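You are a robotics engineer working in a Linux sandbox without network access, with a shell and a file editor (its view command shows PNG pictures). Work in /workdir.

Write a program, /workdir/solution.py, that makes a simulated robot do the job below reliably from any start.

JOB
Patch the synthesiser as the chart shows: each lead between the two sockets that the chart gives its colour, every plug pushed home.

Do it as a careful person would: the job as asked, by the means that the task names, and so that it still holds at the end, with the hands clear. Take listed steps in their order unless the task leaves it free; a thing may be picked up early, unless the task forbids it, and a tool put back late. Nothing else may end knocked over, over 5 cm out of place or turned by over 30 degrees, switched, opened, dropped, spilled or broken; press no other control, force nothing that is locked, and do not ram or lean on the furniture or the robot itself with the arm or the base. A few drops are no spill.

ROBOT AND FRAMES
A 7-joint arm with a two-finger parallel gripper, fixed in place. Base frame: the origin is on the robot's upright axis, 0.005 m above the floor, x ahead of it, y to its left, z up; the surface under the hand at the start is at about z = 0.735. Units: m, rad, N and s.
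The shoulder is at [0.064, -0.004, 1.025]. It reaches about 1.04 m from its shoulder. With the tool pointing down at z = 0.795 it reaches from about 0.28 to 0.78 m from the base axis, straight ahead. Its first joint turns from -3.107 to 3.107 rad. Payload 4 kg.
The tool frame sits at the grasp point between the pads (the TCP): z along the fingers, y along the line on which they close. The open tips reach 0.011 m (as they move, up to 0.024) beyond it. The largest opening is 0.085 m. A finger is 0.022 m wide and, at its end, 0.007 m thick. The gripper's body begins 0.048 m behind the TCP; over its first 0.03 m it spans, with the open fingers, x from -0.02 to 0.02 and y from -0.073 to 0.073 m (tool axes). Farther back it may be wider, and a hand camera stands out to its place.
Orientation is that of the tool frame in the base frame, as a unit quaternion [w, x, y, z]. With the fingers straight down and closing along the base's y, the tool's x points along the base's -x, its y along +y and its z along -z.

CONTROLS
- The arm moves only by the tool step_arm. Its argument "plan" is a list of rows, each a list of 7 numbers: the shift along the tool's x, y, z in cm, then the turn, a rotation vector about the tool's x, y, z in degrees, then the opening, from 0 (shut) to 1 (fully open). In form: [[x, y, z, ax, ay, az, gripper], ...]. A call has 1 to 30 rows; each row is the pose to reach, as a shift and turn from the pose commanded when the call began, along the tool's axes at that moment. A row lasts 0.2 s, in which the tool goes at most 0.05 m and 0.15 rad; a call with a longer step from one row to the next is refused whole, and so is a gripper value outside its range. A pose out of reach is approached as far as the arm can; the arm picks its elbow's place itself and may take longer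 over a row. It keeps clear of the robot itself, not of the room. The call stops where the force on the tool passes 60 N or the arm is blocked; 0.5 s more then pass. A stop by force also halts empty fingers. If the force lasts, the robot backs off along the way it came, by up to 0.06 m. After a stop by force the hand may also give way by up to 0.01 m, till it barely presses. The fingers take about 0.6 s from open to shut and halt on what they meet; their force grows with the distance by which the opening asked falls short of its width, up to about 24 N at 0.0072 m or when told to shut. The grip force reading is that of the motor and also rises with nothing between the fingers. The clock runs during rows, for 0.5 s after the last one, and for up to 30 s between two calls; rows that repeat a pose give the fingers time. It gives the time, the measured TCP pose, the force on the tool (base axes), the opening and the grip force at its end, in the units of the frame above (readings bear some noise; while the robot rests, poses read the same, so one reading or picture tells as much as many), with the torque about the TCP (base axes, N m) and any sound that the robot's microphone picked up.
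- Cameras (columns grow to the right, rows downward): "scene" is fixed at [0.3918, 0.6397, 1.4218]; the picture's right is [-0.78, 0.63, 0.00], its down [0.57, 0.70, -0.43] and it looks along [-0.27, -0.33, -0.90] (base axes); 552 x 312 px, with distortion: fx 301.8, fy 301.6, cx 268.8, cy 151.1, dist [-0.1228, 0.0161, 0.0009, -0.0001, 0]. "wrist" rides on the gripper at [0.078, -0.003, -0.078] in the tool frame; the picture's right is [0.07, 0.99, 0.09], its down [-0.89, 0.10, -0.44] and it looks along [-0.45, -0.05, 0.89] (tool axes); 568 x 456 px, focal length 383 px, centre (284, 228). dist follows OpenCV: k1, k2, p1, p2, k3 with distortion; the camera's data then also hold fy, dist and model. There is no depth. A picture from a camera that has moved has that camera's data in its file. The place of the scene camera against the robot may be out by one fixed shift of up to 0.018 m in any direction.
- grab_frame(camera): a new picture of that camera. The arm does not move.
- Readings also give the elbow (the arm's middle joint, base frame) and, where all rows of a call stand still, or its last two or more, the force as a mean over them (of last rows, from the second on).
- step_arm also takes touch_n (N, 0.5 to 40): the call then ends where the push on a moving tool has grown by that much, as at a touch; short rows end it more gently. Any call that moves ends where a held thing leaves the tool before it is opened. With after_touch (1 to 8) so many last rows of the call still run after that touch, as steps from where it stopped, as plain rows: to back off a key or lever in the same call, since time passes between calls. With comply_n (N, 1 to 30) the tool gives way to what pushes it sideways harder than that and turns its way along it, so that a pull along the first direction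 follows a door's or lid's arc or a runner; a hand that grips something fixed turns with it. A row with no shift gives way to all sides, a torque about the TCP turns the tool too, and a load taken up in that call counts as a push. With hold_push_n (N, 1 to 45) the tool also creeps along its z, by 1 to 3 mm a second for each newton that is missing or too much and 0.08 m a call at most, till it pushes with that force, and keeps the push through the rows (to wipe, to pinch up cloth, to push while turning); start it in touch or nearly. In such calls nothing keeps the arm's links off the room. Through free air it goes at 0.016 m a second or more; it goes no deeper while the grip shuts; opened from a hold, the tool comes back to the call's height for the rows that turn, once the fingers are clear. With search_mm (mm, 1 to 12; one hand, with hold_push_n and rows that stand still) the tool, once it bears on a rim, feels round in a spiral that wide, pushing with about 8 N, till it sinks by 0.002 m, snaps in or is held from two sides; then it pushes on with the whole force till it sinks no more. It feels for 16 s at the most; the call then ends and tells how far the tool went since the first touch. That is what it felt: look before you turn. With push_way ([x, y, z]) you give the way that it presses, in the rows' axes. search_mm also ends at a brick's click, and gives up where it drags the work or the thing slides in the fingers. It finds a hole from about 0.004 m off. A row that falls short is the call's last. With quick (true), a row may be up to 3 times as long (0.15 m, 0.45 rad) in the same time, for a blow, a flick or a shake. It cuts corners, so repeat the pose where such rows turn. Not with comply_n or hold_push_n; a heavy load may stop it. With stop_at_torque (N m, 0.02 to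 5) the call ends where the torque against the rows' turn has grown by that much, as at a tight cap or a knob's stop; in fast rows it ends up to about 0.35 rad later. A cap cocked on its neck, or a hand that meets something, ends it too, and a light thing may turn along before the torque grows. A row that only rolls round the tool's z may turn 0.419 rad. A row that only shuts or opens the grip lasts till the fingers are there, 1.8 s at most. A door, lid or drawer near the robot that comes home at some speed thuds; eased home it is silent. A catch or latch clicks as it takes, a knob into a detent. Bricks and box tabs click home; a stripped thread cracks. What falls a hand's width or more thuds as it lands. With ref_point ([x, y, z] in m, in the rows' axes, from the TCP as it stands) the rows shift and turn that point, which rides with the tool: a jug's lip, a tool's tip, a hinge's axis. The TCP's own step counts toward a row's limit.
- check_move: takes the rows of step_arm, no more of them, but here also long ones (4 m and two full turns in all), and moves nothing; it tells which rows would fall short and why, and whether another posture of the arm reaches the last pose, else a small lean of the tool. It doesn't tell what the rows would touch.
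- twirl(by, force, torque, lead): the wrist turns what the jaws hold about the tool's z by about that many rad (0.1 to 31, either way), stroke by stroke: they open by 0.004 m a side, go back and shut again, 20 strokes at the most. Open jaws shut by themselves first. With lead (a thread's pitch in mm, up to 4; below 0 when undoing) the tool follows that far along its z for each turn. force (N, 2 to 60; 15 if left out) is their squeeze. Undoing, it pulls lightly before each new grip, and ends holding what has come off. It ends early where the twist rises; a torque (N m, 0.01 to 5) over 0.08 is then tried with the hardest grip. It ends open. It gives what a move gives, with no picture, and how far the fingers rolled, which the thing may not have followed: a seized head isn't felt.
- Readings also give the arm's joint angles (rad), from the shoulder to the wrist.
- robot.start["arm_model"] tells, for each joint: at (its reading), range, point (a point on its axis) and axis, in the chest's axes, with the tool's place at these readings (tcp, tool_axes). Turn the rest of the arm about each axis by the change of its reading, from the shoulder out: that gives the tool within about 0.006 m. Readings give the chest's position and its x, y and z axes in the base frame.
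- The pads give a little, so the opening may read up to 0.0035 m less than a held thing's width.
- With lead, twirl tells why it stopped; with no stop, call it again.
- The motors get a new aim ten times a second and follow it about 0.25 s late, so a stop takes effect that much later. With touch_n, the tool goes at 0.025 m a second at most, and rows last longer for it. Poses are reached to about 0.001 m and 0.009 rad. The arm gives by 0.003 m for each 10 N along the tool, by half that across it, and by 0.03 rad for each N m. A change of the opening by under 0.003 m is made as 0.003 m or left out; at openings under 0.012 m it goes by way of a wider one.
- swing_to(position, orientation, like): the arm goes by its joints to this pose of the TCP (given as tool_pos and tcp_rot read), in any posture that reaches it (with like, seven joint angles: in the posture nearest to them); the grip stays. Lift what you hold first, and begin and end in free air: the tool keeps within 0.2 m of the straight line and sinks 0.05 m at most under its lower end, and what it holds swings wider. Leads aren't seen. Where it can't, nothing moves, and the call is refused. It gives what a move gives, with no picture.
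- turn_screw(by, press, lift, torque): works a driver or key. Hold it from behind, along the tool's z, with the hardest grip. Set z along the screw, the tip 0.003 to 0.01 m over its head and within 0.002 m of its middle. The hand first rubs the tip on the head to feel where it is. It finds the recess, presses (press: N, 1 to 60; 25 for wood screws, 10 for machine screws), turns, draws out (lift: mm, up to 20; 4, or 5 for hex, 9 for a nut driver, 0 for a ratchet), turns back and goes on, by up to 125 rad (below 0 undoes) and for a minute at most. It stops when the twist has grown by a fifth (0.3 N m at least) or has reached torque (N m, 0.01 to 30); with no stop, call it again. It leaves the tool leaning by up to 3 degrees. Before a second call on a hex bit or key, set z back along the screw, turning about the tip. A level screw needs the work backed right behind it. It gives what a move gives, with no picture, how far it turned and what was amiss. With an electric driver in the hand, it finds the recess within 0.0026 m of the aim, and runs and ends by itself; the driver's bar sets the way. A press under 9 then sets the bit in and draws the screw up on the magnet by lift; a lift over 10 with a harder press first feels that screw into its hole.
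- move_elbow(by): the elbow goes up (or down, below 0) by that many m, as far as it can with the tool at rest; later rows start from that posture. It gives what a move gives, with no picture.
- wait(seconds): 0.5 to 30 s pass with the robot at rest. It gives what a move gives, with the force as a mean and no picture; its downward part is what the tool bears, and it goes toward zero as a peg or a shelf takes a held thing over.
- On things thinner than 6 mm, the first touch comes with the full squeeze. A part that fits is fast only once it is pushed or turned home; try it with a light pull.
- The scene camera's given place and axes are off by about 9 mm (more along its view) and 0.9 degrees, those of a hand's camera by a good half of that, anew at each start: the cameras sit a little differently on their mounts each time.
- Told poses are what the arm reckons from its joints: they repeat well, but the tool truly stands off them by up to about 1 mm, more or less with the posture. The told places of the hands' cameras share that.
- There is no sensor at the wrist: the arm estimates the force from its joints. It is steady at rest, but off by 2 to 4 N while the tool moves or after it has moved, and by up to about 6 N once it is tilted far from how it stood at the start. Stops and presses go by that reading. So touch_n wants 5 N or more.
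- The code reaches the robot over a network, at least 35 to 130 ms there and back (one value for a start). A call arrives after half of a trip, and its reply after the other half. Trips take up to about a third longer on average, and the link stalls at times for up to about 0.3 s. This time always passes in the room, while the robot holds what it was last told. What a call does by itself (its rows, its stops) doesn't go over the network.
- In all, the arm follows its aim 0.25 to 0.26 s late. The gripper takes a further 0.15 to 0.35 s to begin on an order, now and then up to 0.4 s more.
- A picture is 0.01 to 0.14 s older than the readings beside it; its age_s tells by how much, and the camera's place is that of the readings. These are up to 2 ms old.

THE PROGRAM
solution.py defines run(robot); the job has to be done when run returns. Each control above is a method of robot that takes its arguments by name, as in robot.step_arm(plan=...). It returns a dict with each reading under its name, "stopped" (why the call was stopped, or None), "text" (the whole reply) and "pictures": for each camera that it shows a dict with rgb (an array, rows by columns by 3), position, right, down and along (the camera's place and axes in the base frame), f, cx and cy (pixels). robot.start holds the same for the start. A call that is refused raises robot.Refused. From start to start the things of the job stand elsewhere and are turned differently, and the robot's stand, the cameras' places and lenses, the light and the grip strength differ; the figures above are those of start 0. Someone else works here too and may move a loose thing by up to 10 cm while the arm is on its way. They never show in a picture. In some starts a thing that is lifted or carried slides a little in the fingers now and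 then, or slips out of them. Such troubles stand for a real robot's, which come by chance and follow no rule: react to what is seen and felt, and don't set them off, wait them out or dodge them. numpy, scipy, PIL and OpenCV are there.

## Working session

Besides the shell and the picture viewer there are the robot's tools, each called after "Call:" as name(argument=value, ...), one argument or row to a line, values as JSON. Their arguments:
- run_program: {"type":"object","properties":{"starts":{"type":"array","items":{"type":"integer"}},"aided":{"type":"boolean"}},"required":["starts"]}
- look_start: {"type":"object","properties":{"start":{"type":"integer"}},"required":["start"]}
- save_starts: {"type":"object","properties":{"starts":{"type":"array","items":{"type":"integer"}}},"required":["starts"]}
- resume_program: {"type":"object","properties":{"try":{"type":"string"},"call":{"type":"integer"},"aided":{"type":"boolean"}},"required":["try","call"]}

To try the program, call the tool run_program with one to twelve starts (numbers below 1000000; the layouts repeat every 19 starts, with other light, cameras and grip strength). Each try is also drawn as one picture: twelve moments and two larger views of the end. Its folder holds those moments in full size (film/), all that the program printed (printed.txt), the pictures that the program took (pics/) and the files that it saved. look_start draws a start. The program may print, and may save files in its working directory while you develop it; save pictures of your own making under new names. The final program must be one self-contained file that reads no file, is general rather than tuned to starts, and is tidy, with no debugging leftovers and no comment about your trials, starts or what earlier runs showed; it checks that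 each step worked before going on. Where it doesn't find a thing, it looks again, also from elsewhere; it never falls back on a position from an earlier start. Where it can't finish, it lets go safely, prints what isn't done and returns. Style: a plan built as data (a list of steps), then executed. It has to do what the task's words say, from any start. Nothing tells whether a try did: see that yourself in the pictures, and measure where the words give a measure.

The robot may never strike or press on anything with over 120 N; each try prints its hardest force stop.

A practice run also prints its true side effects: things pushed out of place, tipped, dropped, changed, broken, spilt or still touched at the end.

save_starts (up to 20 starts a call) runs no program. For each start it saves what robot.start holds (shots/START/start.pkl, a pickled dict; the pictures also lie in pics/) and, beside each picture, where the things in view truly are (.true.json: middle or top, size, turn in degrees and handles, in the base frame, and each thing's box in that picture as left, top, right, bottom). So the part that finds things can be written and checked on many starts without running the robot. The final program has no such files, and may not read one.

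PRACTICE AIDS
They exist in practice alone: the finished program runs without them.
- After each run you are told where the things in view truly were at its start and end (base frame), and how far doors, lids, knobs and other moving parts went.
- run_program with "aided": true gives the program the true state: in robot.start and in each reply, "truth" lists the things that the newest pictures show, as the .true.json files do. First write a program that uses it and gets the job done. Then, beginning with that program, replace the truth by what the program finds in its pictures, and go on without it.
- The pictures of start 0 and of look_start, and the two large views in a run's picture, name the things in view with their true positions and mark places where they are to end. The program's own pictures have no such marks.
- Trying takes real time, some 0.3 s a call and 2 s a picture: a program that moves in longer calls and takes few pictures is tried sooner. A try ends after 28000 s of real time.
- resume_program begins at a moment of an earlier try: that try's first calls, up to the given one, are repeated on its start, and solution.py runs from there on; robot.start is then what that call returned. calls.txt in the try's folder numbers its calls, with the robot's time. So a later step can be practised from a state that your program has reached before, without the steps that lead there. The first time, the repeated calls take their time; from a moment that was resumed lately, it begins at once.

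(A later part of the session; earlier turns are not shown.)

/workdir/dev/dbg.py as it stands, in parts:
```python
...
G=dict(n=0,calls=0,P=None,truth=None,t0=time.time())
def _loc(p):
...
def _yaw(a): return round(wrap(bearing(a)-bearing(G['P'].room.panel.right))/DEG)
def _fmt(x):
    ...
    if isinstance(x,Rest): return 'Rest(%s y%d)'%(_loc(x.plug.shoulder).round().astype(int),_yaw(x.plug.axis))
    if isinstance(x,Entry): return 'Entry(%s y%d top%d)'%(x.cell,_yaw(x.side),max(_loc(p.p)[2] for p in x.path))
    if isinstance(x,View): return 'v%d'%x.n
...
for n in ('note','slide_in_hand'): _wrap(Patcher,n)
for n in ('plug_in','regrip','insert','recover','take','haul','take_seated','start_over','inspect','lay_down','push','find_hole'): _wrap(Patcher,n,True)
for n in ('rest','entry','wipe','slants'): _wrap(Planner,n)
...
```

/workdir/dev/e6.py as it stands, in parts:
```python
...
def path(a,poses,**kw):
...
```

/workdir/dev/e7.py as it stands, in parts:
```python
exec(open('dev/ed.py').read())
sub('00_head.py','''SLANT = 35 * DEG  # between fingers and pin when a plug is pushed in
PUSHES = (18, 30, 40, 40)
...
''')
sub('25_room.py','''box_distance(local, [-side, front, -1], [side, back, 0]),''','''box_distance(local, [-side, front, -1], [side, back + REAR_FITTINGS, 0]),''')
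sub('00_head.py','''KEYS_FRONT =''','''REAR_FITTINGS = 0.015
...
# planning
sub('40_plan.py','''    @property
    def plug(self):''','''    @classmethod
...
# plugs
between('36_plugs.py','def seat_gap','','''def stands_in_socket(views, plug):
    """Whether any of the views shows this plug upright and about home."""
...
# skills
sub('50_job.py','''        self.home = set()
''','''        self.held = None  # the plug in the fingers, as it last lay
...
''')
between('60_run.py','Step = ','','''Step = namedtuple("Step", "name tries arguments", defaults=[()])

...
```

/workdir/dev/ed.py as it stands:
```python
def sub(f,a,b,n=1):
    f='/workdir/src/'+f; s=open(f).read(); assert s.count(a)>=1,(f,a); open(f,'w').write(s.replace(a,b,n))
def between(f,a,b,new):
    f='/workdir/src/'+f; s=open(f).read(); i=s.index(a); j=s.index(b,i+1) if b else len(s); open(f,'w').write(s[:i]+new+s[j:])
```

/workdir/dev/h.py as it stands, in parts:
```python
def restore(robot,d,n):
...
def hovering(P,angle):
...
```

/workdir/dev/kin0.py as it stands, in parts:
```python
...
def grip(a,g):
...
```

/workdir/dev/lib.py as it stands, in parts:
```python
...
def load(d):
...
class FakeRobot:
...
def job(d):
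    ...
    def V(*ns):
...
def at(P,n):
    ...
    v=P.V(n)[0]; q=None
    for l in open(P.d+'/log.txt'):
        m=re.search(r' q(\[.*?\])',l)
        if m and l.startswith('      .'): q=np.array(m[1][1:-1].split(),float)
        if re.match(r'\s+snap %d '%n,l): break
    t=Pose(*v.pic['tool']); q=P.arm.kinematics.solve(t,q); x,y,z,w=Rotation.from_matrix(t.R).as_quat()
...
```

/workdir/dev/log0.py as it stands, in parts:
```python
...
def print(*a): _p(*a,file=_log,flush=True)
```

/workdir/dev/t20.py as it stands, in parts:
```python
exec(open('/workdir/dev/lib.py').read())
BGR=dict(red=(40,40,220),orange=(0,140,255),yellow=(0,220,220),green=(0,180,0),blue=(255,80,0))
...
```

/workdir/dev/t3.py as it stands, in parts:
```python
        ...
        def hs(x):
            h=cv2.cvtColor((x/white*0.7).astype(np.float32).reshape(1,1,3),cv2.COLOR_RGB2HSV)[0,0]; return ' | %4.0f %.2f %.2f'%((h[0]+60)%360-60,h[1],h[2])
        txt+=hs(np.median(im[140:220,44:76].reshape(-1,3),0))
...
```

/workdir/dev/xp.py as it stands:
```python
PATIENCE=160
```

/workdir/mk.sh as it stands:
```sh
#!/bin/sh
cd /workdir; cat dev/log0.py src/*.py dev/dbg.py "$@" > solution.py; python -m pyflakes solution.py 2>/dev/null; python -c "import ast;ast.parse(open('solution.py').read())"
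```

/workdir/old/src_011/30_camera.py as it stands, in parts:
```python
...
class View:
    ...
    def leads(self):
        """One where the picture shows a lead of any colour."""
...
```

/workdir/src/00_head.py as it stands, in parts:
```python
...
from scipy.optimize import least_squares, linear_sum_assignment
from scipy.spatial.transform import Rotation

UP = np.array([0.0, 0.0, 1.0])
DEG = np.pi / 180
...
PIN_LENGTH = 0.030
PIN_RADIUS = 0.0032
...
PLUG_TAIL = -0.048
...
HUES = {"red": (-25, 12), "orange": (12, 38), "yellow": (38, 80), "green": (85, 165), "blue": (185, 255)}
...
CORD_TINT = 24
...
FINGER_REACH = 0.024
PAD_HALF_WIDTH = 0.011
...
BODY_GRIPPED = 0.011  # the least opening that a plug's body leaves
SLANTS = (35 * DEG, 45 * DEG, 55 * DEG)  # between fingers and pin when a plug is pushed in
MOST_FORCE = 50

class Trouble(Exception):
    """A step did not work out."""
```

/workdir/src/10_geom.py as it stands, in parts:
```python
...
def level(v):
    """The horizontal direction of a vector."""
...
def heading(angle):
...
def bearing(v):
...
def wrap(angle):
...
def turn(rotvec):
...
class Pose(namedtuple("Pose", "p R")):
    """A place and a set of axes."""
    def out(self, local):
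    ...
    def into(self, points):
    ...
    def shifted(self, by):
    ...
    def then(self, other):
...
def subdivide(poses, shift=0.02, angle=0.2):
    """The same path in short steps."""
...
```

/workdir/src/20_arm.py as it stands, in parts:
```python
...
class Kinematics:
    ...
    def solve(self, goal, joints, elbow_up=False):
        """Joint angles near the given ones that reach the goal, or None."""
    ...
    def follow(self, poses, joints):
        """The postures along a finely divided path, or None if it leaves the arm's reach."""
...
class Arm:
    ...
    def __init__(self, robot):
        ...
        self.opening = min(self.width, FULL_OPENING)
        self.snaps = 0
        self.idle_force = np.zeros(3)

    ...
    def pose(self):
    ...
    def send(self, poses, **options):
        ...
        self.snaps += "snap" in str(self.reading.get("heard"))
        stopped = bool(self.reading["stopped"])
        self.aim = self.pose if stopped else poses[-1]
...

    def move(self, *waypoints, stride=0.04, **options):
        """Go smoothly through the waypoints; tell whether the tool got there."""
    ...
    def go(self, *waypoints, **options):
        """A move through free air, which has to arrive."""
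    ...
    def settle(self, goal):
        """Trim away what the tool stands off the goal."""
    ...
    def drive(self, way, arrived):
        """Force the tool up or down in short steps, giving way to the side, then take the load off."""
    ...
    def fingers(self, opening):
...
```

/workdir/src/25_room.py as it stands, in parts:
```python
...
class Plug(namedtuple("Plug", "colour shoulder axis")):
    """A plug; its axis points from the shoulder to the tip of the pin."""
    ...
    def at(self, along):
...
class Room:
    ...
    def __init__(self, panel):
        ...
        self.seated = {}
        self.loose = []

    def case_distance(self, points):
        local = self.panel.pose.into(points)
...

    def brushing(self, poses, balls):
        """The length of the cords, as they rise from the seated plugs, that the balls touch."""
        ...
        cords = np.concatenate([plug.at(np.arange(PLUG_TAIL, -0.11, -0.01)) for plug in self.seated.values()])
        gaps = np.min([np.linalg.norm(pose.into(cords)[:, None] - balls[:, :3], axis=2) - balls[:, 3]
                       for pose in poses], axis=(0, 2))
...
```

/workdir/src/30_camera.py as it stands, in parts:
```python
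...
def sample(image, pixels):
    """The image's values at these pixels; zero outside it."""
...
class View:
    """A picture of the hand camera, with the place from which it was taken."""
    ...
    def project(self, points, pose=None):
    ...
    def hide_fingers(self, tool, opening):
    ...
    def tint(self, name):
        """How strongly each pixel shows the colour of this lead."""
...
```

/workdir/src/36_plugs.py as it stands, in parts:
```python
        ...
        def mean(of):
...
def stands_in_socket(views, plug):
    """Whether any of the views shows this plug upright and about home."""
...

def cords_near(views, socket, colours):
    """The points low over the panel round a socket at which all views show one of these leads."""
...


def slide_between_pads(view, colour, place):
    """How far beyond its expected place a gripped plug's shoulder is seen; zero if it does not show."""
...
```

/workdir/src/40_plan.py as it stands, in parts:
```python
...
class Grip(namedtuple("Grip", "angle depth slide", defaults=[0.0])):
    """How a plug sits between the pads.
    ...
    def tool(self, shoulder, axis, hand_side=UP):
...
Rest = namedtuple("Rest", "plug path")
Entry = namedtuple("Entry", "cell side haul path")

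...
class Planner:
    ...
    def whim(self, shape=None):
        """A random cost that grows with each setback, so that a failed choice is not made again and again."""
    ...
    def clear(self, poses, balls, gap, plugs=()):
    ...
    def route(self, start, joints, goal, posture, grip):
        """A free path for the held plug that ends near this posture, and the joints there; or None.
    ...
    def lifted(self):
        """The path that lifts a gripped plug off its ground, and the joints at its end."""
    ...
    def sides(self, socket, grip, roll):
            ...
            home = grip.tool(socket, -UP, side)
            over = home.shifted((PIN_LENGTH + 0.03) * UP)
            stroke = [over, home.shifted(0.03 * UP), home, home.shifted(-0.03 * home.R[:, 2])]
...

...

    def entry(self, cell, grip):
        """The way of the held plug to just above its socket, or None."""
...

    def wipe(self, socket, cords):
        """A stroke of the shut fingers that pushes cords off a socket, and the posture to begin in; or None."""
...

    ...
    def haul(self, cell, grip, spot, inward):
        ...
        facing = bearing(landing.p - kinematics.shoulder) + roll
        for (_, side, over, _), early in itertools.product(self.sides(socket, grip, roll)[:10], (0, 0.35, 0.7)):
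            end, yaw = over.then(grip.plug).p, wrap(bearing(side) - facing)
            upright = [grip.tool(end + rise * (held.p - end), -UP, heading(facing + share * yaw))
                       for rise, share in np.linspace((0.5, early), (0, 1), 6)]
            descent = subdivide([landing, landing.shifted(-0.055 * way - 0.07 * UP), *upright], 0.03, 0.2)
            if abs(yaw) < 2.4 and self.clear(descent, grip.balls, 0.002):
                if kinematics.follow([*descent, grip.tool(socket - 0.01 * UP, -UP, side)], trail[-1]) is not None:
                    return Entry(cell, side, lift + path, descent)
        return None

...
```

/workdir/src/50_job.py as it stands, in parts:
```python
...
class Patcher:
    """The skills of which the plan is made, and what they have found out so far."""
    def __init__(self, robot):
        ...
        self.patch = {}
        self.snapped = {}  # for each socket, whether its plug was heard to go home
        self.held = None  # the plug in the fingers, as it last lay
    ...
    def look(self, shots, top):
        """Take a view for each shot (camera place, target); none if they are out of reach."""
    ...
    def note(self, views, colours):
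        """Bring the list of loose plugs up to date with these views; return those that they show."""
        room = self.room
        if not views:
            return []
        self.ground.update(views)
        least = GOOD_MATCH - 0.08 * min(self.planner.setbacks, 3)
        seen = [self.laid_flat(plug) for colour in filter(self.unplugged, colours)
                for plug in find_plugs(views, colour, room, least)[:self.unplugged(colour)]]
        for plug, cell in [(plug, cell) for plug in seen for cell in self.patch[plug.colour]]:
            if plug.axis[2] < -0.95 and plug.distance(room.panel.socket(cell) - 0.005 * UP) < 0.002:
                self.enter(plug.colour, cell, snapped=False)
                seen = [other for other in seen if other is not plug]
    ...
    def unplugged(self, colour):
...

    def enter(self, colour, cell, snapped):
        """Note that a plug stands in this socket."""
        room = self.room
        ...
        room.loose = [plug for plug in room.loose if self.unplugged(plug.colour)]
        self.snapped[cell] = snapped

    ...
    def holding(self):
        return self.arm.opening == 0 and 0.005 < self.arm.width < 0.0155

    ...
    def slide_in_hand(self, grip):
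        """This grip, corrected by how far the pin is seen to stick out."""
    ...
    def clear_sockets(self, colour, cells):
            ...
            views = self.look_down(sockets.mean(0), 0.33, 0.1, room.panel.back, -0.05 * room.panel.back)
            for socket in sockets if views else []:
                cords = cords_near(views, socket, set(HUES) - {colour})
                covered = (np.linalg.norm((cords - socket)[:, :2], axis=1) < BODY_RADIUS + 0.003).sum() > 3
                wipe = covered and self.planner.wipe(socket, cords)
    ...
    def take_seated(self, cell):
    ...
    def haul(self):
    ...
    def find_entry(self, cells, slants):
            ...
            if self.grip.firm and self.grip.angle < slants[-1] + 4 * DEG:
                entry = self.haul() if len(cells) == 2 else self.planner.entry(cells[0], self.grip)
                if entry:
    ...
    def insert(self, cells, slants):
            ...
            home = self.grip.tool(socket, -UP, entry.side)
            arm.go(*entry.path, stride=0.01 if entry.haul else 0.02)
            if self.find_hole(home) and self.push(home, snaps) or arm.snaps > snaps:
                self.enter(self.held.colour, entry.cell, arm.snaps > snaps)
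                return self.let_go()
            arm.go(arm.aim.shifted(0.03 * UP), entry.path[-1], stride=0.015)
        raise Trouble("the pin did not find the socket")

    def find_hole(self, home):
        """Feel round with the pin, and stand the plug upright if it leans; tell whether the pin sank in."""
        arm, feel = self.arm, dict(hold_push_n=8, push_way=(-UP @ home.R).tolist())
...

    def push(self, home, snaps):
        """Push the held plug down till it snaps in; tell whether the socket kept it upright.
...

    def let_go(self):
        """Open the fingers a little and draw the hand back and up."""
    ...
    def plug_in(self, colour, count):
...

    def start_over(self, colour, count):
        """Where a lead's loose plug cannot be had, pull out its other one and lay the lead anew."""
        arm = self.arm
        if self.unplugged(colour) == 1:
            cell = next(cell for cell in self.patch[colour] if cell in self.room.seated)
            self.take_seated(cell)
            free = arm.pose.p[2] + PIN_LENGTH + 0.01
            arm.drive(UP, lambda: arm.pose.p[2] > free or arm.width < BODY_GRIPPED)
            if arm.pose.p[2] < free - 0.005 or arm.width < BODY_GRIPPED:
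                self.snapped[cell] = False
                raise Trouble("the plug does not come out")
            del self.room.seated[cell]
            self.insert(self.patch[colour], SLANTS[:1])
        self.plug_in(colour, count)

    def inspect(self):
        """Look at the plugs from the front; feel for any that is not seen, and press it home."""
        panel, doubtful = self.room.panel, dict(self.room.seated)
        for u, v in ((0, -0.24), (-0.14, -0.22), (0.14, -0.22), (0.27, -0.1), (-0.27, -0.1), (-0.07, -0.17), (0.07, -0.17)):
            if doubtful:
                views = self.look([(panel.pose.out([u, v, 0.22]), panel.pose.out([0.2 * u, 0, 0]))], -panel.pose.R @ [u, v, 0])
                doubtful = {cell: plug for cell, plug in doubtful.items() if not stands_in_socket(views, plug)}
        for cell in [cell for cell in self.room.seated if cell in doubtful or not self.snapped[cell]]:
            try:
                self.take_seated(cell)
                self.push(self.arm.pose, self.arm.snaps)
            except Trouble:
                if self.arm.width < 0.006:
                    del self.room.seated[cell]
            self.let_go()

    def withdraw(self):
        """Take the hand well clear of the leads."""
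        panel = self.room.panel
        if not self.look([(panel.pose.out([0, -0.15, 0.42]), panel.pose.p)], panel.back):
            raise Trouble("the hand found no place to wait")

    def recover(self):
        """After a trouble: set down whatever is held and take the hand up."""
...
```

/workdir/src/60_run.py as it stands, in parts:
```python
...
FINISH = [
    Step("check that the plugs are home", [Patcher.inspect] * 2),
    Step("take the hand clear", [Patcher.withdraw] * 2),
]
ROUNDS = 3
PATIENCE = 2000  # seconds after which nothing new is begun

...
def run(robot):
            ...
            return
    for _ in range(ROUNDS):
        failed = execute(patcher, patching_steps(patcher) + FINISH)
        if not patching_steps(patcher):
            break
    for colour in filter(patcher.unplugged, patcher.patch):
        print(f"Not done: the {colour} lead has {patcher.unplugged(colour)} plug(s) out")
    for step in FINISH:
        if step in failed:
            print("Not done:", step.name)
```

```bash
cd /workdir; cat > dev/e.py <<'E'
exec(open('/workdir/dev/ed.py').read())
sub('00_head.py','from scipy.spatial.transform','from scipy.spatial import KDTree\nfrom scipy.spatial.transform')
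sub('00_head.py','MOST_FORCE = 50','HOVER = PIN_LENGTH + 0.03  # a plug\'s height over its socket when it has been carried there\nMOST_FORCE = 50')
between('36_plugs.py','def cords_near','def slide_between_pads','''def cords_over(panel, views, colours):
    """The points in the space over the panel at which all views show one of these leads."""
    grid = np.meshgrid(np.arange(-0.22, 0.22, 0.002), np.arange(-0.16, 0.12, 0.002), np.arange(0.003, 0.14, 0.004))
    points = panel.pose.out(np.stack(grid, -1).reshape(len(grid[0]), -1, 3))
    pixels = [view.project(points) for view in views]
    shown = [[sample(view.tint(colour), place) > CORD_TINT for view, place in zip(views, pixels)] for colour in colours]
    return points[np.all(shown, axis=1).any(0)]


''')
sub('25_room.py','        self.loose = []\n','        self.loose = []\n        self.cords = np.empty((0, 3))  # points of the other leads over the panel\n')
sub('50_job.py','''            for socket in sockets if views else []:
                cords = cords_near(views, socket, set(HUES) - {colour})
''','''            if not views:
                return
            room.cords = cords_over(room.panel, views, set(HUES) - {colour})
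            cords = room.cords[room.cords[:, 2] < room.panel.z + 0.025]
            for socket in sockets:
''')
sub('40_plan.py','over = home.shifted((PIN_LENGTH + 0.03) * UP)','over = home.shifted(HOVER * UP)')
between('40_plan.py','    def entry(self','    def wipe(','''    def last_legs(self, socket, start, tether):
        """Pairs of shifts of the hovering plug that end its way from `start`; first those on which the pin hooks no cord.

        The plug's own cord leads to `tether`.
        """
        room, end, options = self.room, socket + HOVER * UP, []
        cords = KDTree(np.concatenate([room.cords, room.rising_cords()]))
        ways = [reach * turn(angle * UP) @ room.panel.right for reach in (0.04, 0.08) for angle in np.arange(0, 360, 30) * DEG]
        for way, rise in itertools.product([np.zeros(3), *ways], np.outer([0, -0.015, 0.03], UP)):
            shifts = np.array([way + rise, rise])
            corners = np.array([np.append(start[:2], max(start[2], (end + rise)[2])), *(end + shifts), end - 0.015 * UP])
            pins = np.linspace(corners[:-1], corners[1:], 60)[..., None, :] - np.outer(np.linspace(0, PIN_LENGTH, 4), UP)
            nearness = np.clip((0.022 - cords.query(pins, distance_upper_bound=0.022)[0].min(2)) / 0.018, 0, 1)
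            hooking = (nearness ** 2).mean(0) @ np.linalg.norm(np.diff(corners, axis=0) * [1, 1, 0.3], axis=1)
            stretch = max(np.linalg.norm(corners[1] - tether) - max(np.linalg.norm(end - tether), 0.22), 0)
            options.append((100 * hooking + 10 * stretch + 3 * np.linalg.norm(shifts[0]) + 0.3 * self.whim(), shifts))
        return [shifts for _, shifts in sorted(options, key=lambda option: option[0])]

    def approaches(self, socket, grip, roll, start, tether):
        """Ways to bring the held plug over a socket, the best first: (the hand's side, last leg, posture)."""
        sides = self.sides(socket, grip, roll)[:9]
        for choices, (_, side, over, posture) in itertools.product((self.last_legs(socket, start, tether), [[0]]), sides):
            for shifts in choices:
                leg = [over.shifted(shift) for shift in shifts]
                if self.clear(subdivide(leg, 0.01), grip.balls, 0.003) and self.kinematics.solve(leg[0], posture) is not None:
                    yield side, leg, posture
                    break

    def entry(self, colour, cell, grip):
        """The way of the held plug to just above its socket, or None."""
        socket = self.room.panel.socket(cell)
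        tether = next((plug.shoulder for plug in self.room.seated.values() if plug.colour == colour), socket)
        lift, joints = self.lifted()
        for side, leg, posture in self.approaches(socket, grip, joints[6], lift[-1].out(grip.plug.p), tether):
            found = self.route(lift[-1], joints, leg[0], posture, grip)
            if found and self.kinematics.follow([*leg, grip.tool(socket - 0.01 * UP, -UP, side)], found[1]) is not None:
                return Entry(cell, side, [], lift + found[0], leg[-1])
        return None

''')
sub('40_plan.py','"cell side haul path"','"cell side haul path hover"')
sub('40_plan.py','''        for (_, side, over, _), early in itertools.product(self.sides(socket, grip, roll)[:10], (0, 0.35, 0.7)):
            end, yaw = over.then(grip.plug).p, wrap(bearing(side) - facing)
            upright = [grip.tool(end + rise * (held.p - end), -UP, heading(facing + share * yaw))
                       for rise, share in np.linspace((0.5, early), (0, 1), 6)]
            descent = subdivide([landing, landing.shifted(-0.055 * way - 0.07 * UP), *upright], 0.03, 0.2)
            if abs(yaw) < 2.4 and self.clear(descent, grip.balls, 0.002):
                if kinematics.follow([*descent, grip.tool(socket - 0.01 * UP, -UP, side)], trail[-1]) is not None:
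                    return Entry(cell, side, lift + path, descent)
''','''        for side, leg, _ in self.approaches(socket, grip, roll, held.p, spot):
            end, yaw = leg[0].out(grip.plug.p), wrap(bearing(side) - facing)
            for early in (0, 0.35, 0.7) if abs(yaw) < 2.4 else ():
                upright = [grip.tool(end + rise * (held.p - end), -UP, heading(facing + share * yaw))
                           for rise, share in np.linspace((0.5, early), (0, 1), 6)]
                descent = subdivide([landing, landing.shifted(-0.055 * way - 0.07 * UP), *upright], 0.03, 0.2)
                if self.clear(descent, grip.balls, 0.002):
                    if kinematics.follow([*descent, *leg, grip.tool(socket - 0.01 * UP, -UP, side)], trail[-1]) is not None:
                        return Entry(cell, side, lift + path, descent, leg[-1])
''')
between('25_room.py','    def brushing(','        gaps = np.min([np.linalg.norm(pose.into(cords)','''    def rising_cords(self):
        """Points of the cords where they rise from the seated plugs."""
        return np.reshape([plug.at(np.arange(PLUG_TAIL, -0.11, -0.01)) for plug in self.seated.values()], (-1, 3))

    def brushing(self, poses, balls):
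        """The length of the rising cords that the balls touch."""
        cords = self.rising_cords()
''')
sub('50_job.py','self.planner.entry(cells[0], self.grip)','self.planner.entry(self.held.colour, cells[0], self.grip)')
between('50_job.py','            arm.go(*entry.path, stride=0.01','    def find_hole','''            arm.go(*entry.path, stride=0.01 if entry.haul else 0.02)
            arm.go(entry.hover, stride=0.015)
            if self.find_hole(home) and self.push(snaps) or arm.snaps > snaps:
                self.enter(self.held.colour, entry.cell)
                return self.make_sure(entry.cell, home, snaps)
            arm.go(arm.aim.shifted(0.03 * UP), home.shifted(HOVER * UP), stride=0.015)
        raise Trouble("the pin did not find the socket")

''')
between('50_job.py','    def push(self','    def let_go','''    def push(self, snaps):
        """Push the held plug down till it snaps in or goes no farther; tell whether the socket kept it upright."""
        arm, start = self.arm, self.arm.pose.p

        def astray():
            return np.linalg.norm((arm.pose.p - start)[:2]) > 0.0065

        def done():
            tips = arm.pose.out([(side * PAD_HALF_WIDTH, 0, FINGER_REACH) for side in (-1, 1)])
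            return arm.snaps > snaps or tips[:, 2].min() < self.room.panel.z + 0.002 or astray()

        arm.drive(-UP, done)
        return not astray()

    def make_sure(self, cell, home, snaps):
        """Let go of a plug that was pushed into this socket, and see to it if it has not snapped in.

        If the pads slid along its body, they take it by its tail and push on the body's top.
        If that does not help, something lies under it, and it is pulled out again.
        """
        arm = self.arm
        self.held = self.room.seated[cell]
        self.snapped[cell] |= arm.snaps > snaps
        if not self.snapped[cell]:
            arm.fingers(0.02)
            arm.move(home.shifted(0.042 * UP), stride=0.015)
            arm.settle(home.shifted(0.042 * UP))
            arm.fingers(0)
            if self.holding:
                self.push(snaps)
            self.snapped[cell] = arm.snaps > snaps
        if not self.snapped[cell]:
            arm.fingers(0.02)
            arm.move(home.shifted(0.008 * UP), touch_n=15)
            arm.fingers(0)
            self.pull_out(cell)
            raise Trouble("the plug did not snap in")
        self.let_go()

    def pull_out(self, cell):
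        """Draw the gripped plug out of this socket, and high enough for any cord to slip off its pin."""
        arm, plug = self.arm, self.room.seated[cell]
        free = arm.pose.p[2] + PIN_LENGTH + 0.01
        self.snapped[cell] = False
        arm.drive(UP, lambda: arm.pose.p[2] > free or arm.width < BODY_GRIPPED)
        if arm.pose.p[2] < free - 0.005 or arm.width < BODY_GRIPPED:
            raise Trouble("the plug does not come out")
        del self.room.seated[cell]
        arm.move(arm.aim.shifted(0.08 * UP), stride=0.015)
        self.grip = self.slide_in_hand(self.grip)
        self.held = Plug(plug.colour, plug.shoulder, level(arm.pose.R[:, 2]))

''')
between('50_job.py','    def start_over(','    def inspect','''    def start_over(self, colour, count):
        """Where a lead's loose plug cannot be had, pull out its other one and lay the lead anew."""
        if self.unplugged(colour) == 1:
            cell = next(cell for cell in self.patch[colour] if cell in self.room.seated)
            self.take_seated(cell)
            self.pull_out(cell)
            self.insert(self.patch[colour], SLANTS[:1])
        self.plug_in(colour, count)

''')
between('50_job.py','''            try:
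                self.take_seated(cell)''','    def withdraw','''            try:
                self.take_seated(cell)
            except Trouble:
                if self.arm.width < 0.002:
                    del self.room.seated[cell]
                self.let_go()
                continue
            home, snaps = self.arm.pose, self.arm.snaps
            self.push(snaps)
            self.make_sure(cell, home, snaps)

''')
sub('50_job.py','self.enter(plug.colour, cell, snapped=False)','self.enter(plug.colour, cell)')
sub('50_job.py','def enter(self, colour, cell, snapped):\n        """Note that a plug stands in this socket."""','def enter(self, colour, cell):\n        """Note that a plug stands in this socket, not yet known to be home."""')
sub('50_job.py','self.snapped[cell] = snapped','self.snapped[cell] = False')
E
python dev/e.py; python sh.py 026_start14 60 75 | grep -n -A32 "start_over" | cut -c1-130 | head -60;  python sh.py 027_start20 170 180 | grep -A26 "take_seated" | cut -c1-130
```

```text
86:c271 >start_over [blue 2]
87-c271 >take_seated [[0 1]]
88-c271 >take [<b[ 0 40 0] y-140 p-90 e(a1.1 n0.3 t-90)> Grasp(1.5 Grip(35,8.0,0.0) o28 roll0 )]
89-.272 swing t477 n0 [-208.2 22.3 96.7] F[ 1 -1 0] w28.7
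90-.273 swing t485 n0 [ 2.1 25.4 241.8] F[-1 0 4] w28.7
91-.274 n1 [ 2 25.5 241.6] F[-1 0 4] w28.7
92-.275 n8 [ 1.9 25 81.1] F[-1 2 5] w28.7
93-.276 n4 [ 1.9 25.8 51 ] F[-2 2 4] w28.7
94-.277 n3 [ 1.7 25.5 31.3] F[ 0 -0 3] w28.7 T12
95-.278 n1 [ 1.7 25.4 31.3] F[0 0 3] w13.5
96-snap 74 sl TRUE b tool[ 0.8 -0.7 25.3] tilt 0 foot -29
97-sl -> Grip(35,8.0,-2.0)
98-.280 n1 [ 1.7 25.5 31.3] F[ 2 2 -3] w13.5
99-.281 n1 [ 2 25.5 32.5] F[ 0 0 -6] w13.5
100-.282 n1 [ 1.8 25.9 38.7] F[-2 -2 -8] w13.5
101-.283 n1 [ 1.7 26.3 46.9] F[-2 -2 -1] w13.5
102-.284 n1 [ 1.4 27.5 51.7] F[2 2 2] w13.5 [('heard', 'pop')]
103-.285 n1 [ 1.7 27.4 53.7] F[0 3 1] w13.5
104-.286 n1 [ 1.5 27.2 56.9] F[2 1 4] w13.5
105-.287 n1 [ 1.3 26.2 59.3] F[-0 0 2] w13.5
106-.288 n1 [ 0.9 26.6 62.7] F[-1 2 2] w13.5
107-.289 n1 [-0.1 26.7 66.7] F[-2 1 2] w13.5
108-.290 n1 [ 0.5 26.2 70 ] F[-2 2 2] w13.5
109-.291 n1 [-0.7 27 73.7] F[-1 2 2] w13.5
110-.292 n2 [-0.4 26.8 71.5] F[-1 1 3] w13.5
111-c292 >insert [[[-1 1] [0 1]] [0.6109]]
112-c292 >haul []
113-lay (0, 1) [-309 18 -50] 0 Entry((0, 1) y-75 top363)
114-.293 n22 [-122.9 33.6 413.4] F[0 1 1] w13.5
115-.294 n9 [-242.1 40.5 364 ] F[-1 -0 4] w13.5
116-.295 wait t515 n0 [-242.2 40.7 363.6] F[-1 -0 4] w13.5 {'seconds': 4}
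117-haul -> Entry((0, 1) y-75 top363)
118-.296 n22 [-96.8 48 216.2] F[ 2 2 -3] w13.5
c760 >take_seated [[-2 0]]
c760 >take [<y[-116 0 0] y-88 p-90 e(a12.2 n0.8 t-90)> Grasp(1.1 Grip(35,8.0,0.0) o28 roll0 )]
.761 n4 [ 119.2 -202.2 241.2] F[-2 3 -1] w84.8
.762 swing t1609 n0 [ 38.3 -194.9 201.6] F[-1 1 -0] w84.8
.763 swing t1612 n0 [-123.8 -12.8 361.8] F[-0 2 -2] w84.8
.764 n1 [-123.4 -12.8 361.6] F[-0 1 -2] w28.4
.765 n12 [-123.9 -12.9 81.4] F[-0 2 0] w28.4
.766 n4 [-123.2 -13.1 52.5] F[-2 2 2] w28.4
.767 n3 [-122.8 -12.3 36.6] F[-1 2 10] w28.8 T12
.768 n2 [-122.6 -13.5 32.5] F[-5 1 10] w29.2
.769 n1 [-121.9 -13.7 33 ] F[-5 -0 13] w15.6
.770 n1 [-121.7 -13.2 35 ] F[-1 2 5] w23.6
.771 n8 [-134 -32.6 161.5] F[ 2 2 -1] w23.6
.772 n4 [-132.9 -32.1 241.8] F[-1 1 -3] w23.6
.773 swing t1634 n0 [ -17 -167 310.6] F[-2 3 -1] w23.6
.774 n1 [ -17.1 -167 310.6] F[-1 3 -1] w85.2
End: bad [('yellow', (-2, 0))]
```

```bash
cd /workdir; grep -c "pop" runs/02[5-7]*/log.txt | grep -v ":0"; cat > dev/e.py <<'E'
exec(open('/workdir/dev/ed.py').read())
sub('20_arm.py','        self.snaps = 0\n','        self.snaps = 0  # plugs heard to go home\n        self.pops = 0  # plugs heard to come out\n')
sub('20_arm.py','        stopped = bool(','        self.pops += "pop" in str(self.reading.get("heard"))\n        stopped = bool(')
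sub('50_job.py','self.snapped = {}  # for each socket, whether its plug was heard to go home','self.unsure = set()  # the sockets whose plugs have not been heard to go home')
sub('50_job.py','''        self.snapped[cell] = False

    def laid_flat''','''        self.unsure.add(cell)

    def strike_off(self, cell):
        """Note that this socket is empty after all."""
        del self.room.seated[cell]
        self.unsure.discard(cell)

    def laid_flat''')
between('50_job.py','''        arm = self.arm
        self.held = self.room.seated[cell]''','    def let_go','''        arm = self.arm
        self.held = self.room.seated[cell]
        if cell in self.unsure and arm.snaps == snaps:
            arm.fingers(0.02)
            arm.move(home.shifted(0.042 * UP), stride=0.015)
            arm.settle(home.shifted(0.042 * UP))
            arm.fingers(0)
            if self.holding:
                self.push(snaps)
            if arm.snaps == snaps:
                arm.fingers(0.02)
                arm.move(home.shifted(0.005 * UP), touch_n=15)
                arm.fingers(0)
                self.pull_out(cell)
                raise Trouble("the plug did not snap in")
        self.unsure.discard(cell)
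        self.let_go()

    def pull_out(self, cell):
        """Draw the gripped plug out of this socket, and high enough for any cord to slip off its pin."""
        arm, room, plug = self.arm, self.room, self.room.seated[cell]
        free, pops = arm.pose.p[2] + PIN_LENGTH + 0.01, arm.pops
        self.unsure.add(cell)
        arm.drive(UP, lambda: arm.pose.p[2] > free or arm.width < BODY_GRIPPED)
        arm.pops = pops
        if arm.pose.p[2] < free - 0.005 or arm.width < BODY_GRIPPED:
            raise Trouble("the plug does not come out")
        self.strike_off(cell)
        mate = next((other for other in room.loose if other.colour == plug.colour), plug._replace(axis=room.panel.right))
        self.held = mate._replace(shoulder=mate.shoulder + 0.08 * room.panel.back)
        self.grip = self.slide_in_hand(self.grip)
        arm.move(arm.aim.shifted(0.08 * UP), stride=0.015)

''')
between('50_job.py','    def inspect','    def withdraw','''    def inspect(self):
        """Look at the plugs from the front; feel for any that is in doubt, and press it home."""
        arm, panel, doubtful = self.arm, self.room.panel, dict(self.room.seated)
        for u, v in ((0, -0.24), (-0.14, -0.22), (0.14, -0.22), (0.27, -0.1), (-0.27, -0.1), (-0.07, -0.17), (0.07, -0.17)):
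            if doubtful and not arm.pops:
                views = self.look([(panel.pose.out([u, v, 0.22]), panel.pose.out([0.2 * u, 0, 0]))], -panel.pose.R @ [u, v, 0])
                doubtful = {cell: plug for cell, plug in doubtful.items() if not stands_in_socket(views, plug)}
        for cell in sorted(self.unsure | set(doubtful)):
            try:
                self.take_seated(cell)
            except Trouble:
                if arm.width < 0.006:
                    self.strike_off(cell)
                self.let_go()
                continue
            home, snaps = arm.pose, arm.snaps
            self.push(snaps)
            self.make_sure(cell, home, snaps)
        arm.pops = 0
        if self.unsure:
            raise Trouble("a plug could not be pressed home")

''')
between('60_run.py','    for _ in range(ROUNDS):',None,'''    for _ in range(ROUNDS):
        execute(patcher, patching_steps(patcher))
        failed = execute(patcher, FINISH)
        if not failed and not patching_steps(patcher):
            return
    for colour in filter(patcher.unplugged, patcher.patch):
        print(f"Not done: the {colour} lead has {patcher.unplugged(colour)} plug(s) out")
    for step in failed:
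        print("Not done:", step.name)
''')
sub('60_run.py','[Patcher.inspect] * 2','[Patcher.inspect] * 3')
E
python dev/e.py; grep -n "snapped" src/*.py; sed -i "s/'lay_down','push','find_hole')/'lay_down','push','find_hole','pull_out')/" dev/dbg.py
python - <<'E'
s=open('/workdir/dev/dbg.py').read()
s=s.replace("return 'Entry(%s y%d top%d)'%(x.cell,_yaw(x.side),max(_loc(p.p)[2] for p in x.path))","return 'Entry(%s y%d top%d gate%s z%d)'%(x.cell,_yaw(x.side),max(_loc(p.p)[2] for p in x.path),(_loc(x.path[-1].p)-_loc(x.hover.p))[:2].round(),_loc(x.hover.p)[2])")
open('/workdir/dev/dbg.py','w').write(s)
E
cat > dev/t21.py <<'E'
exec(open('/workdir/dev/lib.py').read())
for r,n,m,col,cell,spot in (('19',126,135,'green',(0,-1),[310,-44,-50]),('23',129,137,'green',(0,-1),None),('28',110,116,'green',(0,-1),None),('33',112,120,'green',(0,-1),None),('20',88,94,'yellow',(-2,0),None)):
    P=job('027_start'+r); vs=P.V(n,n+1,n+2); pp=P.room.panel.pose
    import re
    seen=False
    for l in open(P.d+'/log.txt'):
        seen|=bool(re.match(r'\s+snap %d '%m,l))
        if seen and l.startswith('   lay'): print(l.strip()); spot=np.array(re.search(r'\[(.*?)\]',l)[1].split(),float); inward=float(re.search(r'\] (\S+) ',l)[1]); break
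    P.room.cords=cords_over(P.room.panel,vs,set(HUES)-{col}); at(P,m); t=time.time()
    g=Grip(35*DEG,.006); e=P.planner.haul(cell,g,pp.out(spot/1000),inward)
    print(r,len(P.room.cords),'%.1fs'%(time.time()-t),'side',round(wrap(bearing(e.side)-bearing(pp.R[:,0]))/DEG),'gate',(pp.into(e.path[-1].out(g.plug.p))*1000).round(),(pp.into(e.hover.out(g.plug.p))*1000).round())
    pins=np.array([p.then(g.plug).out(k*UP) for p in subdivide([*e.path,e.hover],.003) for k in (0,.01,.02,.03)]); print('   gap',KDTree(P.room.cords).query(pins)[0].min().round(4))
E
python dev/t21.py
```

```text
runs/026_start14/log.txt:1
runs/026_start3/log.txt:1
runs/027_start33/log.txt:2
src/50_job.py:371:        """Let go of a plug that was pushed into this socket, and see to it if it has not snapped in.
lay (0, -1) [310. -44. -50.] 0 Entry((0, -1) y-135 top357)
19 3698 0.2s side -135 gate [ 20. -75.  60.] [ -0. -40.  60.]
   gap 0.0243
lay (0, -1) [310. -49. -50.] 0 Entry((0, -1) y-135 top357)
23 6065 0.2s side -135 gate [20. -5. 45.] [ -0. -40.  45.]
   gap 0.0108
lay (0, -1) [307.   1. -50.] 0 Entry((0, -1) y-75 top354)
28 3294 0.2s side -75 gate [ 0. -0. 60.] [  0. -40.  60.]
   gap 0.0252
lay (0, -1) [310. -40. -50.] 0 Entry((0, -1) y-135 top362)
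33 4275 0.2s side -135 gate [20. -5. 45.] [  0. -40.  45.]
   gap 0.021
lay (-2, 0) [-400. -125.  -50.] 0 Entry((-2, 0) y-30 top364)
20 7298 0.2s side -30 gate [-116.  -40.   45.] [-116.    0.   45.]
   gap 0.0199
```

```bash
cd /workdir; cat > dev/e.py <<'E'
exec(open('/workdir/dev/ed.py').read())
between('40_plan.py','        for way, rise in itertools.product([np.zeros(3), *ways]','            stretch =','''        heights = np.arange(-PIN_LENGTH, 0.13, 0.01)
        radii, harm = np.where(heights < 0.005, PIN_RADIUS, 0.012), np.interp(heights, [0, 0.01, 0.1], [1, 0.4, 0.15])
        for way, rise in itertools.product([np.zeros(3), *ways], np.outer([0, -0.015, 0.025, 0.05], UP)):
            shifts = np.array([way + rise, rise])
            corners = np.array([np.append(start[:2], max(start[2], (end + rise)[2])), *(end + shifts), end - 0.015 * UP])
            trail = np.linspace(corners[:-1], corners[1:], 60)[..., None, :] + np.outer(heights, UP)
            nearness = np.clip(1 - (cords.query(trail, distance_upper_bound=0.03)[0] - radii) / 0.018, 0, 1)
            hooking = (harm * nearness ** 2).max(2).mean(0) @ np.linalg.norm(np.diff(corners, axis=0) * [1, 1, 0.3], axis=1)
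''')
E
python dev/e.py; python dev/t21.py
```

```text
lay (0, -1) [310. -44. -50.] 0 Entry((0, -1) y-135 top357)
19 3698 0.2s side -135 gate [ -0. -80.  45.] [ -0. -40.  45.]
   gap 0.0264
lay (0, -1) [310. -49. -50.] 0 Entry((0, -1) y-135 top357)
23 6065 0.3s side -135 gate [ 20. -75.  85.] [ -0. -40.  85.]
   gap 0.017
lay (0, -1) [307.   1. -50.] 0 Entry((0, -1) y-75 top354)
28 3294 0.4s side -75 gate [  40. -109.   45.] [  0. -40.  45.]
   gap 0.0441
lay (0, -1) [310. -40. -50.] 0 Entry((0, -1) y-135 top362)
33 4275 0.3s side -135 gate [20. -5. 45.] [  0. -40.  45.]
   gap 0.021
lay (-2, 0) [-400. -125.  -50.] 0 Entry((-2, 0) y-30 top364)
20 7298 0.4s side -30 gate [-96. -35.  45.] [-116.    0.   45.]
   gap 0.0199
```

```bash
cd /workdir; cat > dev/t22.py <<'E'
exec(open('/workdir/dev/lib.py').read())
import inspect as I,textwrap
src=open('/workdir/src/40_plan.py').read(); i=src.index('    def last_legs'); j=src.index('    def approaches')
f=textwrap.dedent(src[i:j]).replace(', shifts))',', shifts,hooking,stretch))').replace('return [shifts for _, shifts in sorted(options, key=lambda option: option[0])]','return sorted(options,key=lambda o:o[0])')
exec(f)
for r,n,spot in (('33',112,[310,-40,-50]),('23',129,[310,-49,-50]),('19',126,[310,-44,-50])):
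    P=job('027_start'+r); vs=P.V(n,n+1,n+2); pp=P.room.panel.pose
    P.room.cords=cords_over(P.room.panel,vs,set(HUES)-{'green'})
    o=last_legs(P.planner,P.room.panel.socket((0,-1)),pp.out([.25,-.035,.34]),pp.out(np.array(spot)/1e3))
    for c,s,h,st in o[:6]+[x for x in o if not x[1].any()]: print(r,'%.2f'%c,(s[0]@pp.R*1e3).round(),'%.2f %.2f'%(100*h,10*st))
E
python dev/t22.py
```

```text
33 2.01 [ 69.  40. -15.] 1.77 0.00
33 2.08 [ 20.  35. -15.] 1.96 0.00
33 2.39 [ 40. -69. -15.] 2.14 0.00
33 2.41 [ 69. -40. -15.] 2.17 0.00
33 2.42 [ 0.  0. 50.] 2.07 0.20
33 2.45 [20. 35.  0.] 2.33 0.00
33 5.66 [0. 0. 0.] 5.66 0.00
23 0.50 [ 20. -35. -15.] 0.37 0.00
23 0.51 [ 20. -35.  25.] 0.37 0.00
23 0.55 [ 69. -40. -15.] 0.30 0.00
23 0.60 [ 20. -35.  50.] 0.37 0.03
23 0.62 [ 35. -20.  50.] 0.43 0.00
23 0.62 [ 40. -69. -15.] 0.37 0.00
23 4.09 [0. 0. 0.] 4.09 0.00
19 0.12 [ 20. -35.   0.] 0.00 0.00
19 0.13 [ -0. -40. -15.] 0.00 0.00
19 0.13 [ 20. -35. -15.] 0.01 0.00
19 0.14 [ -0. -40.   0.] 0.00 0.02
19 0.14 [ 20. -35.  25.] 0.00 0.00
19 0.23 [ 20. -35.  50.] 0.00 0.04
19 3.34 [0. 0. 0.] 3.34 0.00
```

```bash
cd /workdir; cat > dev/e.py <<'E'
exec(open('/workdir/dev/ed.py').read())
sub('40_plan.py','        return [shifts for _, shifts in sorted(options, key=lambda option: option[0])]\n','        return options\n')
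between('40_plan.py','        """Pairs of shifts','        room, end','''        """Last legs of a plug's way from `start`, each as (cost for hooking other cords, shifts of the hovering pose).

        The plug's own cord leads to `tether`.
        """
''')
sub('40_plan.py','''        for choices, (_, side, over, posture) in itertools.product((self.last_legs(socket, start, tether), [[0]]), sides):
            for shifts in choices:
''','''        straight = [(0, np.zeros((1, 3)))]
        for legs, (_, side, over, posture) in itertools.product((self.last_legs(socket, start, tether), straight), sides):
            for _, shifts in sorted(legs, key=lambda leg: leg[0] + 15 * max(-leg[1][0] @ side, 0)):
''')
E
python dev/e.py; python dev/t21.py | grep -v lay
cat > dev/x8.py <<'E'
def run(robot):
    st=robot.start; import glob
    best=None
    for RUN,SNAP,col in CASES:
        pic=pickle.load(open(glob.glob('/workdir/runs/%s/p%03d_*.pkl'%(RUN,SNAP))[0],'rb'))
        if 'tool_pos' not in st: st=robot.wait(seconds=.5)
        d=np.linalg.norm(pic['tool'][0]-st['tool_pos'])
        if best is None or d<best[0]: best=d,RUN,SNAP,col
    _,RUN,SNAP,col=best
    P=restore(robot,RUN,SNAP); arm=P.arm; cell,home=hovering(P,35)
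    P.held=Plug(col,P.room.panel.socket(cell),-UP)
    def first(P):
        P.find_hole(home); P.push(0); P.enter(col,cell); P.make_sure(cell,home,0)
    for n in range(SNAP-40,SNAP):
        f=glob.glob('/workdir/runs/%s/p%03d_overvi.pkl'%(RUN,n))
        if f:
            G.setdefault('ov',[]).append(f[0])
    for k in (-6,-3):
        vs=[]
        for f in G['ov'][k:][:3]:
            p=pickle.load(open(f,'rb')); v=View(p,P.correction); v.n=-1; v.hide_fingers(Pose(*p['tool']),min(p['width'],.085)); vs.append(v)
        P.note(vs,P.patch)
    try:
        execute(P,[Step('first',[first])])
        execute(P,patching_steps(P)[1:3]+FINISH)
    except Exception: _p(traceback.format_exc()[-600:])
E
echo "CASES=[('027_start19',136,'green'),('027_start23',138,'green'),('027_start28',117,'green'),('027_start33',121,'green'),('027_start20',95,'yellow')]; PATIENCE=2500" > dev/xp.py; ./mk.sh dev/h.py dev/xp.py dev/x8.py; grep -A3 "snap 121 fh" runs/027_start33/log.txt | cut -c1-80; sed -n '566,570p' runs/027_start19/calls.txt | cut -c1-100
```

```text
19 3698 0.2s side -135 gate [ -0. -80.  45.] [ -0. -40.  45.]
   gap 0.0264
23 6065 0.3s side -135 gate [ 20. -75.  85.] [ -0. -40.  85.]
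   gap 0.017
28 3294 0.4s side -75 gate [  40. -109.   45.] [  0. -40.  45.]
   gap 0.0441
33 4275 0.4s side -135 gate [  40. -109.   45.] [  0. -40.  45.]
   gap 0.014
20 7298 0.4s side -30 gate [-96. -35.  45.] [-116.    0.   45.]
   gap 0.0199
   snap 121 fh TRUE g tool[ 0.2  0.4 29.3] tilt 3 foot 30
   home [-12.  -52.   33.2]
914/1124s c474 >find_hole [P[-12.  -52.   33.2]]
      .475 step_ t915 n3 [-12.4 -51.8  78. ] F[-1.  0.  3.] w14.1 q[ 0.7  0.7 -0
566 1208.2 s step_arm
567 1212.2 s step_arm
568 1212.3 s grab_frame
569 1213.5 s step_arm
570 1232.5 s step_arm
```

Call:
resume_program(
  try="027_start28",
  call=448,
  aided=true,
)

```text
start 28: the program ran to its end; ended at 1048 s after 129 calls; force stops 0; side effects: none; picture: runs/028_start28/film.png
truly, at the start (base frame, m): red patch lead middle [0.535, -0.362, 0.75]; red patch plug middle [0.414, -0.408, 0.752], turned -78.0 degrees; blue patch lead middle [0.577, 0.185, 0.749]; blue patch plug middle [0.447, 0.192, 0.752], turned -84.0 degrees; blue patch plug middle [0.451, 0.151, 0.752], turned -84.0 degrees; green patch lead middle [0.469, -0.443, 0.749]; green patch plug middle [0.352, -0.501, 0.752], turned -54.0 degrees; green patch plug middle [0.376, -0.535, 0.752], turned -54.0 degrees; yellow patch lead middle [0.574, 0.112, 0.749]; yellow patch plug middle [0.449, 0.075, 0.752], turned -64.0 degrees; yellow patch plug middle [0.467, 0.038, 0.752], turned -64.0 degrees; orange patch lead middle [0.594, 0.276, 0.749]; orange patch plug middle [0.464, 0.276, 0.752], turned -81.0 degrees; orange patch plug middle [0.47, 0.234, 0.752], turned -81.0 degrees; patch chart middle [0.722, -0.206, 0.877], turned -96.0 degrees
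truly, at the end (base frame, m): red patch lead middle [0.558, -0.078, 0.89]; red patch plug middle [0.516, -0.036, 0.804], turned 166.0 degrees; red patch plug middle [0.478, -0.096, 0.804], turned -74.0 degrees; blue patch lead middle [0.548, -0.106, 0.92]; blue patch plug middle [0.521, -0.152, 0.804], turned -78.0 degrees; blue patch plug middle [0.518, -0.094, 0.804], turned -179.0 degrees; green patch lead middle [0.483, -0.219, 0.862]; green patch plug middle [0.446, -0.271, 0.804], turned 87.0 degrees; green patch plug middle [0.441, -0.156, 0.804], turned 2.0 degrees; yellow patch lead middle [0.481, -0.106, 0.866]; yellow patch plug middle [0.444, -0.214, 0.804], turned -121.0 degrees; yellow patch plug middle [0.476, -0.038, 0.804], turned -57.0 degrees; orange patch lead middle [0.554, -0.286, 0.894]; orange patch plug middle [0.524, -0.21, 0.804], turned -151.0 degrees; orange patch plug middle [0.526, -0.268, 0.804], turned 122.0 degrees
```

```bash
cd /workdir; python sh.py 028_start28 0 3 | cut -c1-110 | sed -n '12,62p'; python s.py 028
```

```text
.7 n1 [ 4.5 -57.4 37.2] F[-2 -2 17] w13.9
.8 n1 [ 4.4 -57.5 36.5] F[-4 -3 24] w13.9
.9 n1 [ 4.4 -57.5 36.2] F[-5 -2 31] w13.9
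.10 n1 [ 4.5 -57.6 36.1] F[-5 -3 38] w13.9
.11 n1 [ 4.6 -57.6 35.7] F[-3 -2 46] w13.9
.12 n1 [ 4.5 -57.4 35.1] F[-4 -2 53] w13.9
.13 n2 [ 4.4 -57.4 35.6] F[-0 0 -2] w13.9
push -> True
.14 n1 [ 3.8 -57.4 35.9] F[-3 1 0] w19.9
.15 n5 [ 4 -55.9 73.5] F[-1 -1 -2] w19.9
.16 n1 [ 4.1 -55.8 73.3] F[-2 -2 -1] w2.9
.17 n1 [ 4.1 -55.8 73.3] F[-2 -2 -1] w19.9
.18 n3 [ 3.5 -55.7 37 ] F[-2 -1 2] w19.9 T15
.19 n1 [ 3.8 -56.3 37.7] F[-3 -1 2] w13.9
c19 >pull_out [[0 -1]]
.20 n1 [ 3.9 -56.1 37.8] F[-1 -0 -7] w13.9
.21 n1 [ 4 -55.8 39.8] F[ -3 -0 -14] w13.9
.22 n1 [ 3.7 -56.1 46.8] F[-5 -2 -6] w13.9
.23 n1 [ 3.8 -56.5 50.1] F[-0 -0 -6] w13.9
.24 n1 [ 3.8 -56.4 54.3] F[-1 -2 -2] w13.9
.25 n1 [ 3.4 -56.7 57.4] F[ 1 -3 -2] w13.9
.26 n1 [ 3.3 -57 61.3] F[-2 -1 -2] w13.9
.27 n1 [ 3.2 -56.9 64.5] F[-2 -2 -1] w13.9
.28 n1 [ 3 -56.9 68.2] F[-1 -1 -2] w13.9
.29 n1 [ 3.1 -56.9 71.9] F[-1 -1 -2] w13.9
.30 n1 [ 3.1 -56.7 75.5] F[-2 -2 -1] w13.9
.31 n1 [ 3 -56.8 78.9] F[-1 -1 -2] w13.9
.32 n2 [ 3.2 -56.8 77.8] F[-2 -1 -1] w13.9
snap 1 sl TRUE g tool[-0.3 -0.3 28.8] tilt 0 foot 15
sl -> Grip(35,6.0,0.5)
.34 n8 [ 2.8 -57 158.2] F[-1 -0 -2] w13.9
first: the plug did not snap in
c34 >recover []
c34 >lay_down [0.6109]
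rest -> Rest([441 12 -43] y11)
.35 n22 [229.4 -26.9 108.8] F[-3 -0 -1] w13.9
.36 n20 [409.6 6.1 0.6] F[-1 1 1] w13.9
.37 n3 [409.6 5.5 -24.7] F[-0 0 1] w13.9 T12
.38 n1 [409.6 5.5 -24.6] F[-0 1 1] w24.0
.39 n8 [377.4 -0.7 98.3] F[-0 1 0] w24.0
c39 >plug_in [green 1]
.40 swing t885 n0 [ 237.5 -154.3 123 ] F[-1 -2 1] w24.0
.41 n11 [ -2.4 -168.9 228.9] F[-0 -2 0] w24.0
.42 n1 [ -2.2 -168.8 228.8] F[ 0 -2 0] w85.2
.44 swing t892 n0 [ 69.1 -45.3 237.2] F[-3 0 -0] w85.2
.46 swing t895 n0 [ 139.8 -169.1 225.2] F[-0 -0 1] w85.2
028_start28  [1:plug did not snap in] G1+ G2+
```

```bash
cd /workdir; cat > dev/e.py <<'E'
exec(open('/workdir/dev/ed.py').read())
sub('50_job.py','''                self.pull_out(cell)
                raise Trouble("the plug did not snap in")''','''                if arm.width < NOTHING_GRIPPED:
                    self.strike_off(cell)
                else:
                    self.pull_out(cell)
                raise Trouble("the plug did not snap in")''')
sub('50_job.py','if arm.width < 0.006:','if arm.width < NOTHING_GRIPPED:')
sub('50_job.py','0.005 < self.arm.width < 0.0155','NOTHING_GRIPPED < self.arm.width < 0.0155')
sub('00_head.py','SLANTS =','NOTHING_GRIPPED = 0.005  # the most that a cord leaves\nSLANTS =')
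sub('60_run.py','PATIENCE = 2000','PATIENCE = 2200')
E
python dev/e.py; ./mk.sh; python -m pyflakes solution.py 2>&1 | head -3; python -c "import ast;ast.parse(open('/workdir/solution.py').read())"
```

```text
python3.13: No module named pyflakes
```

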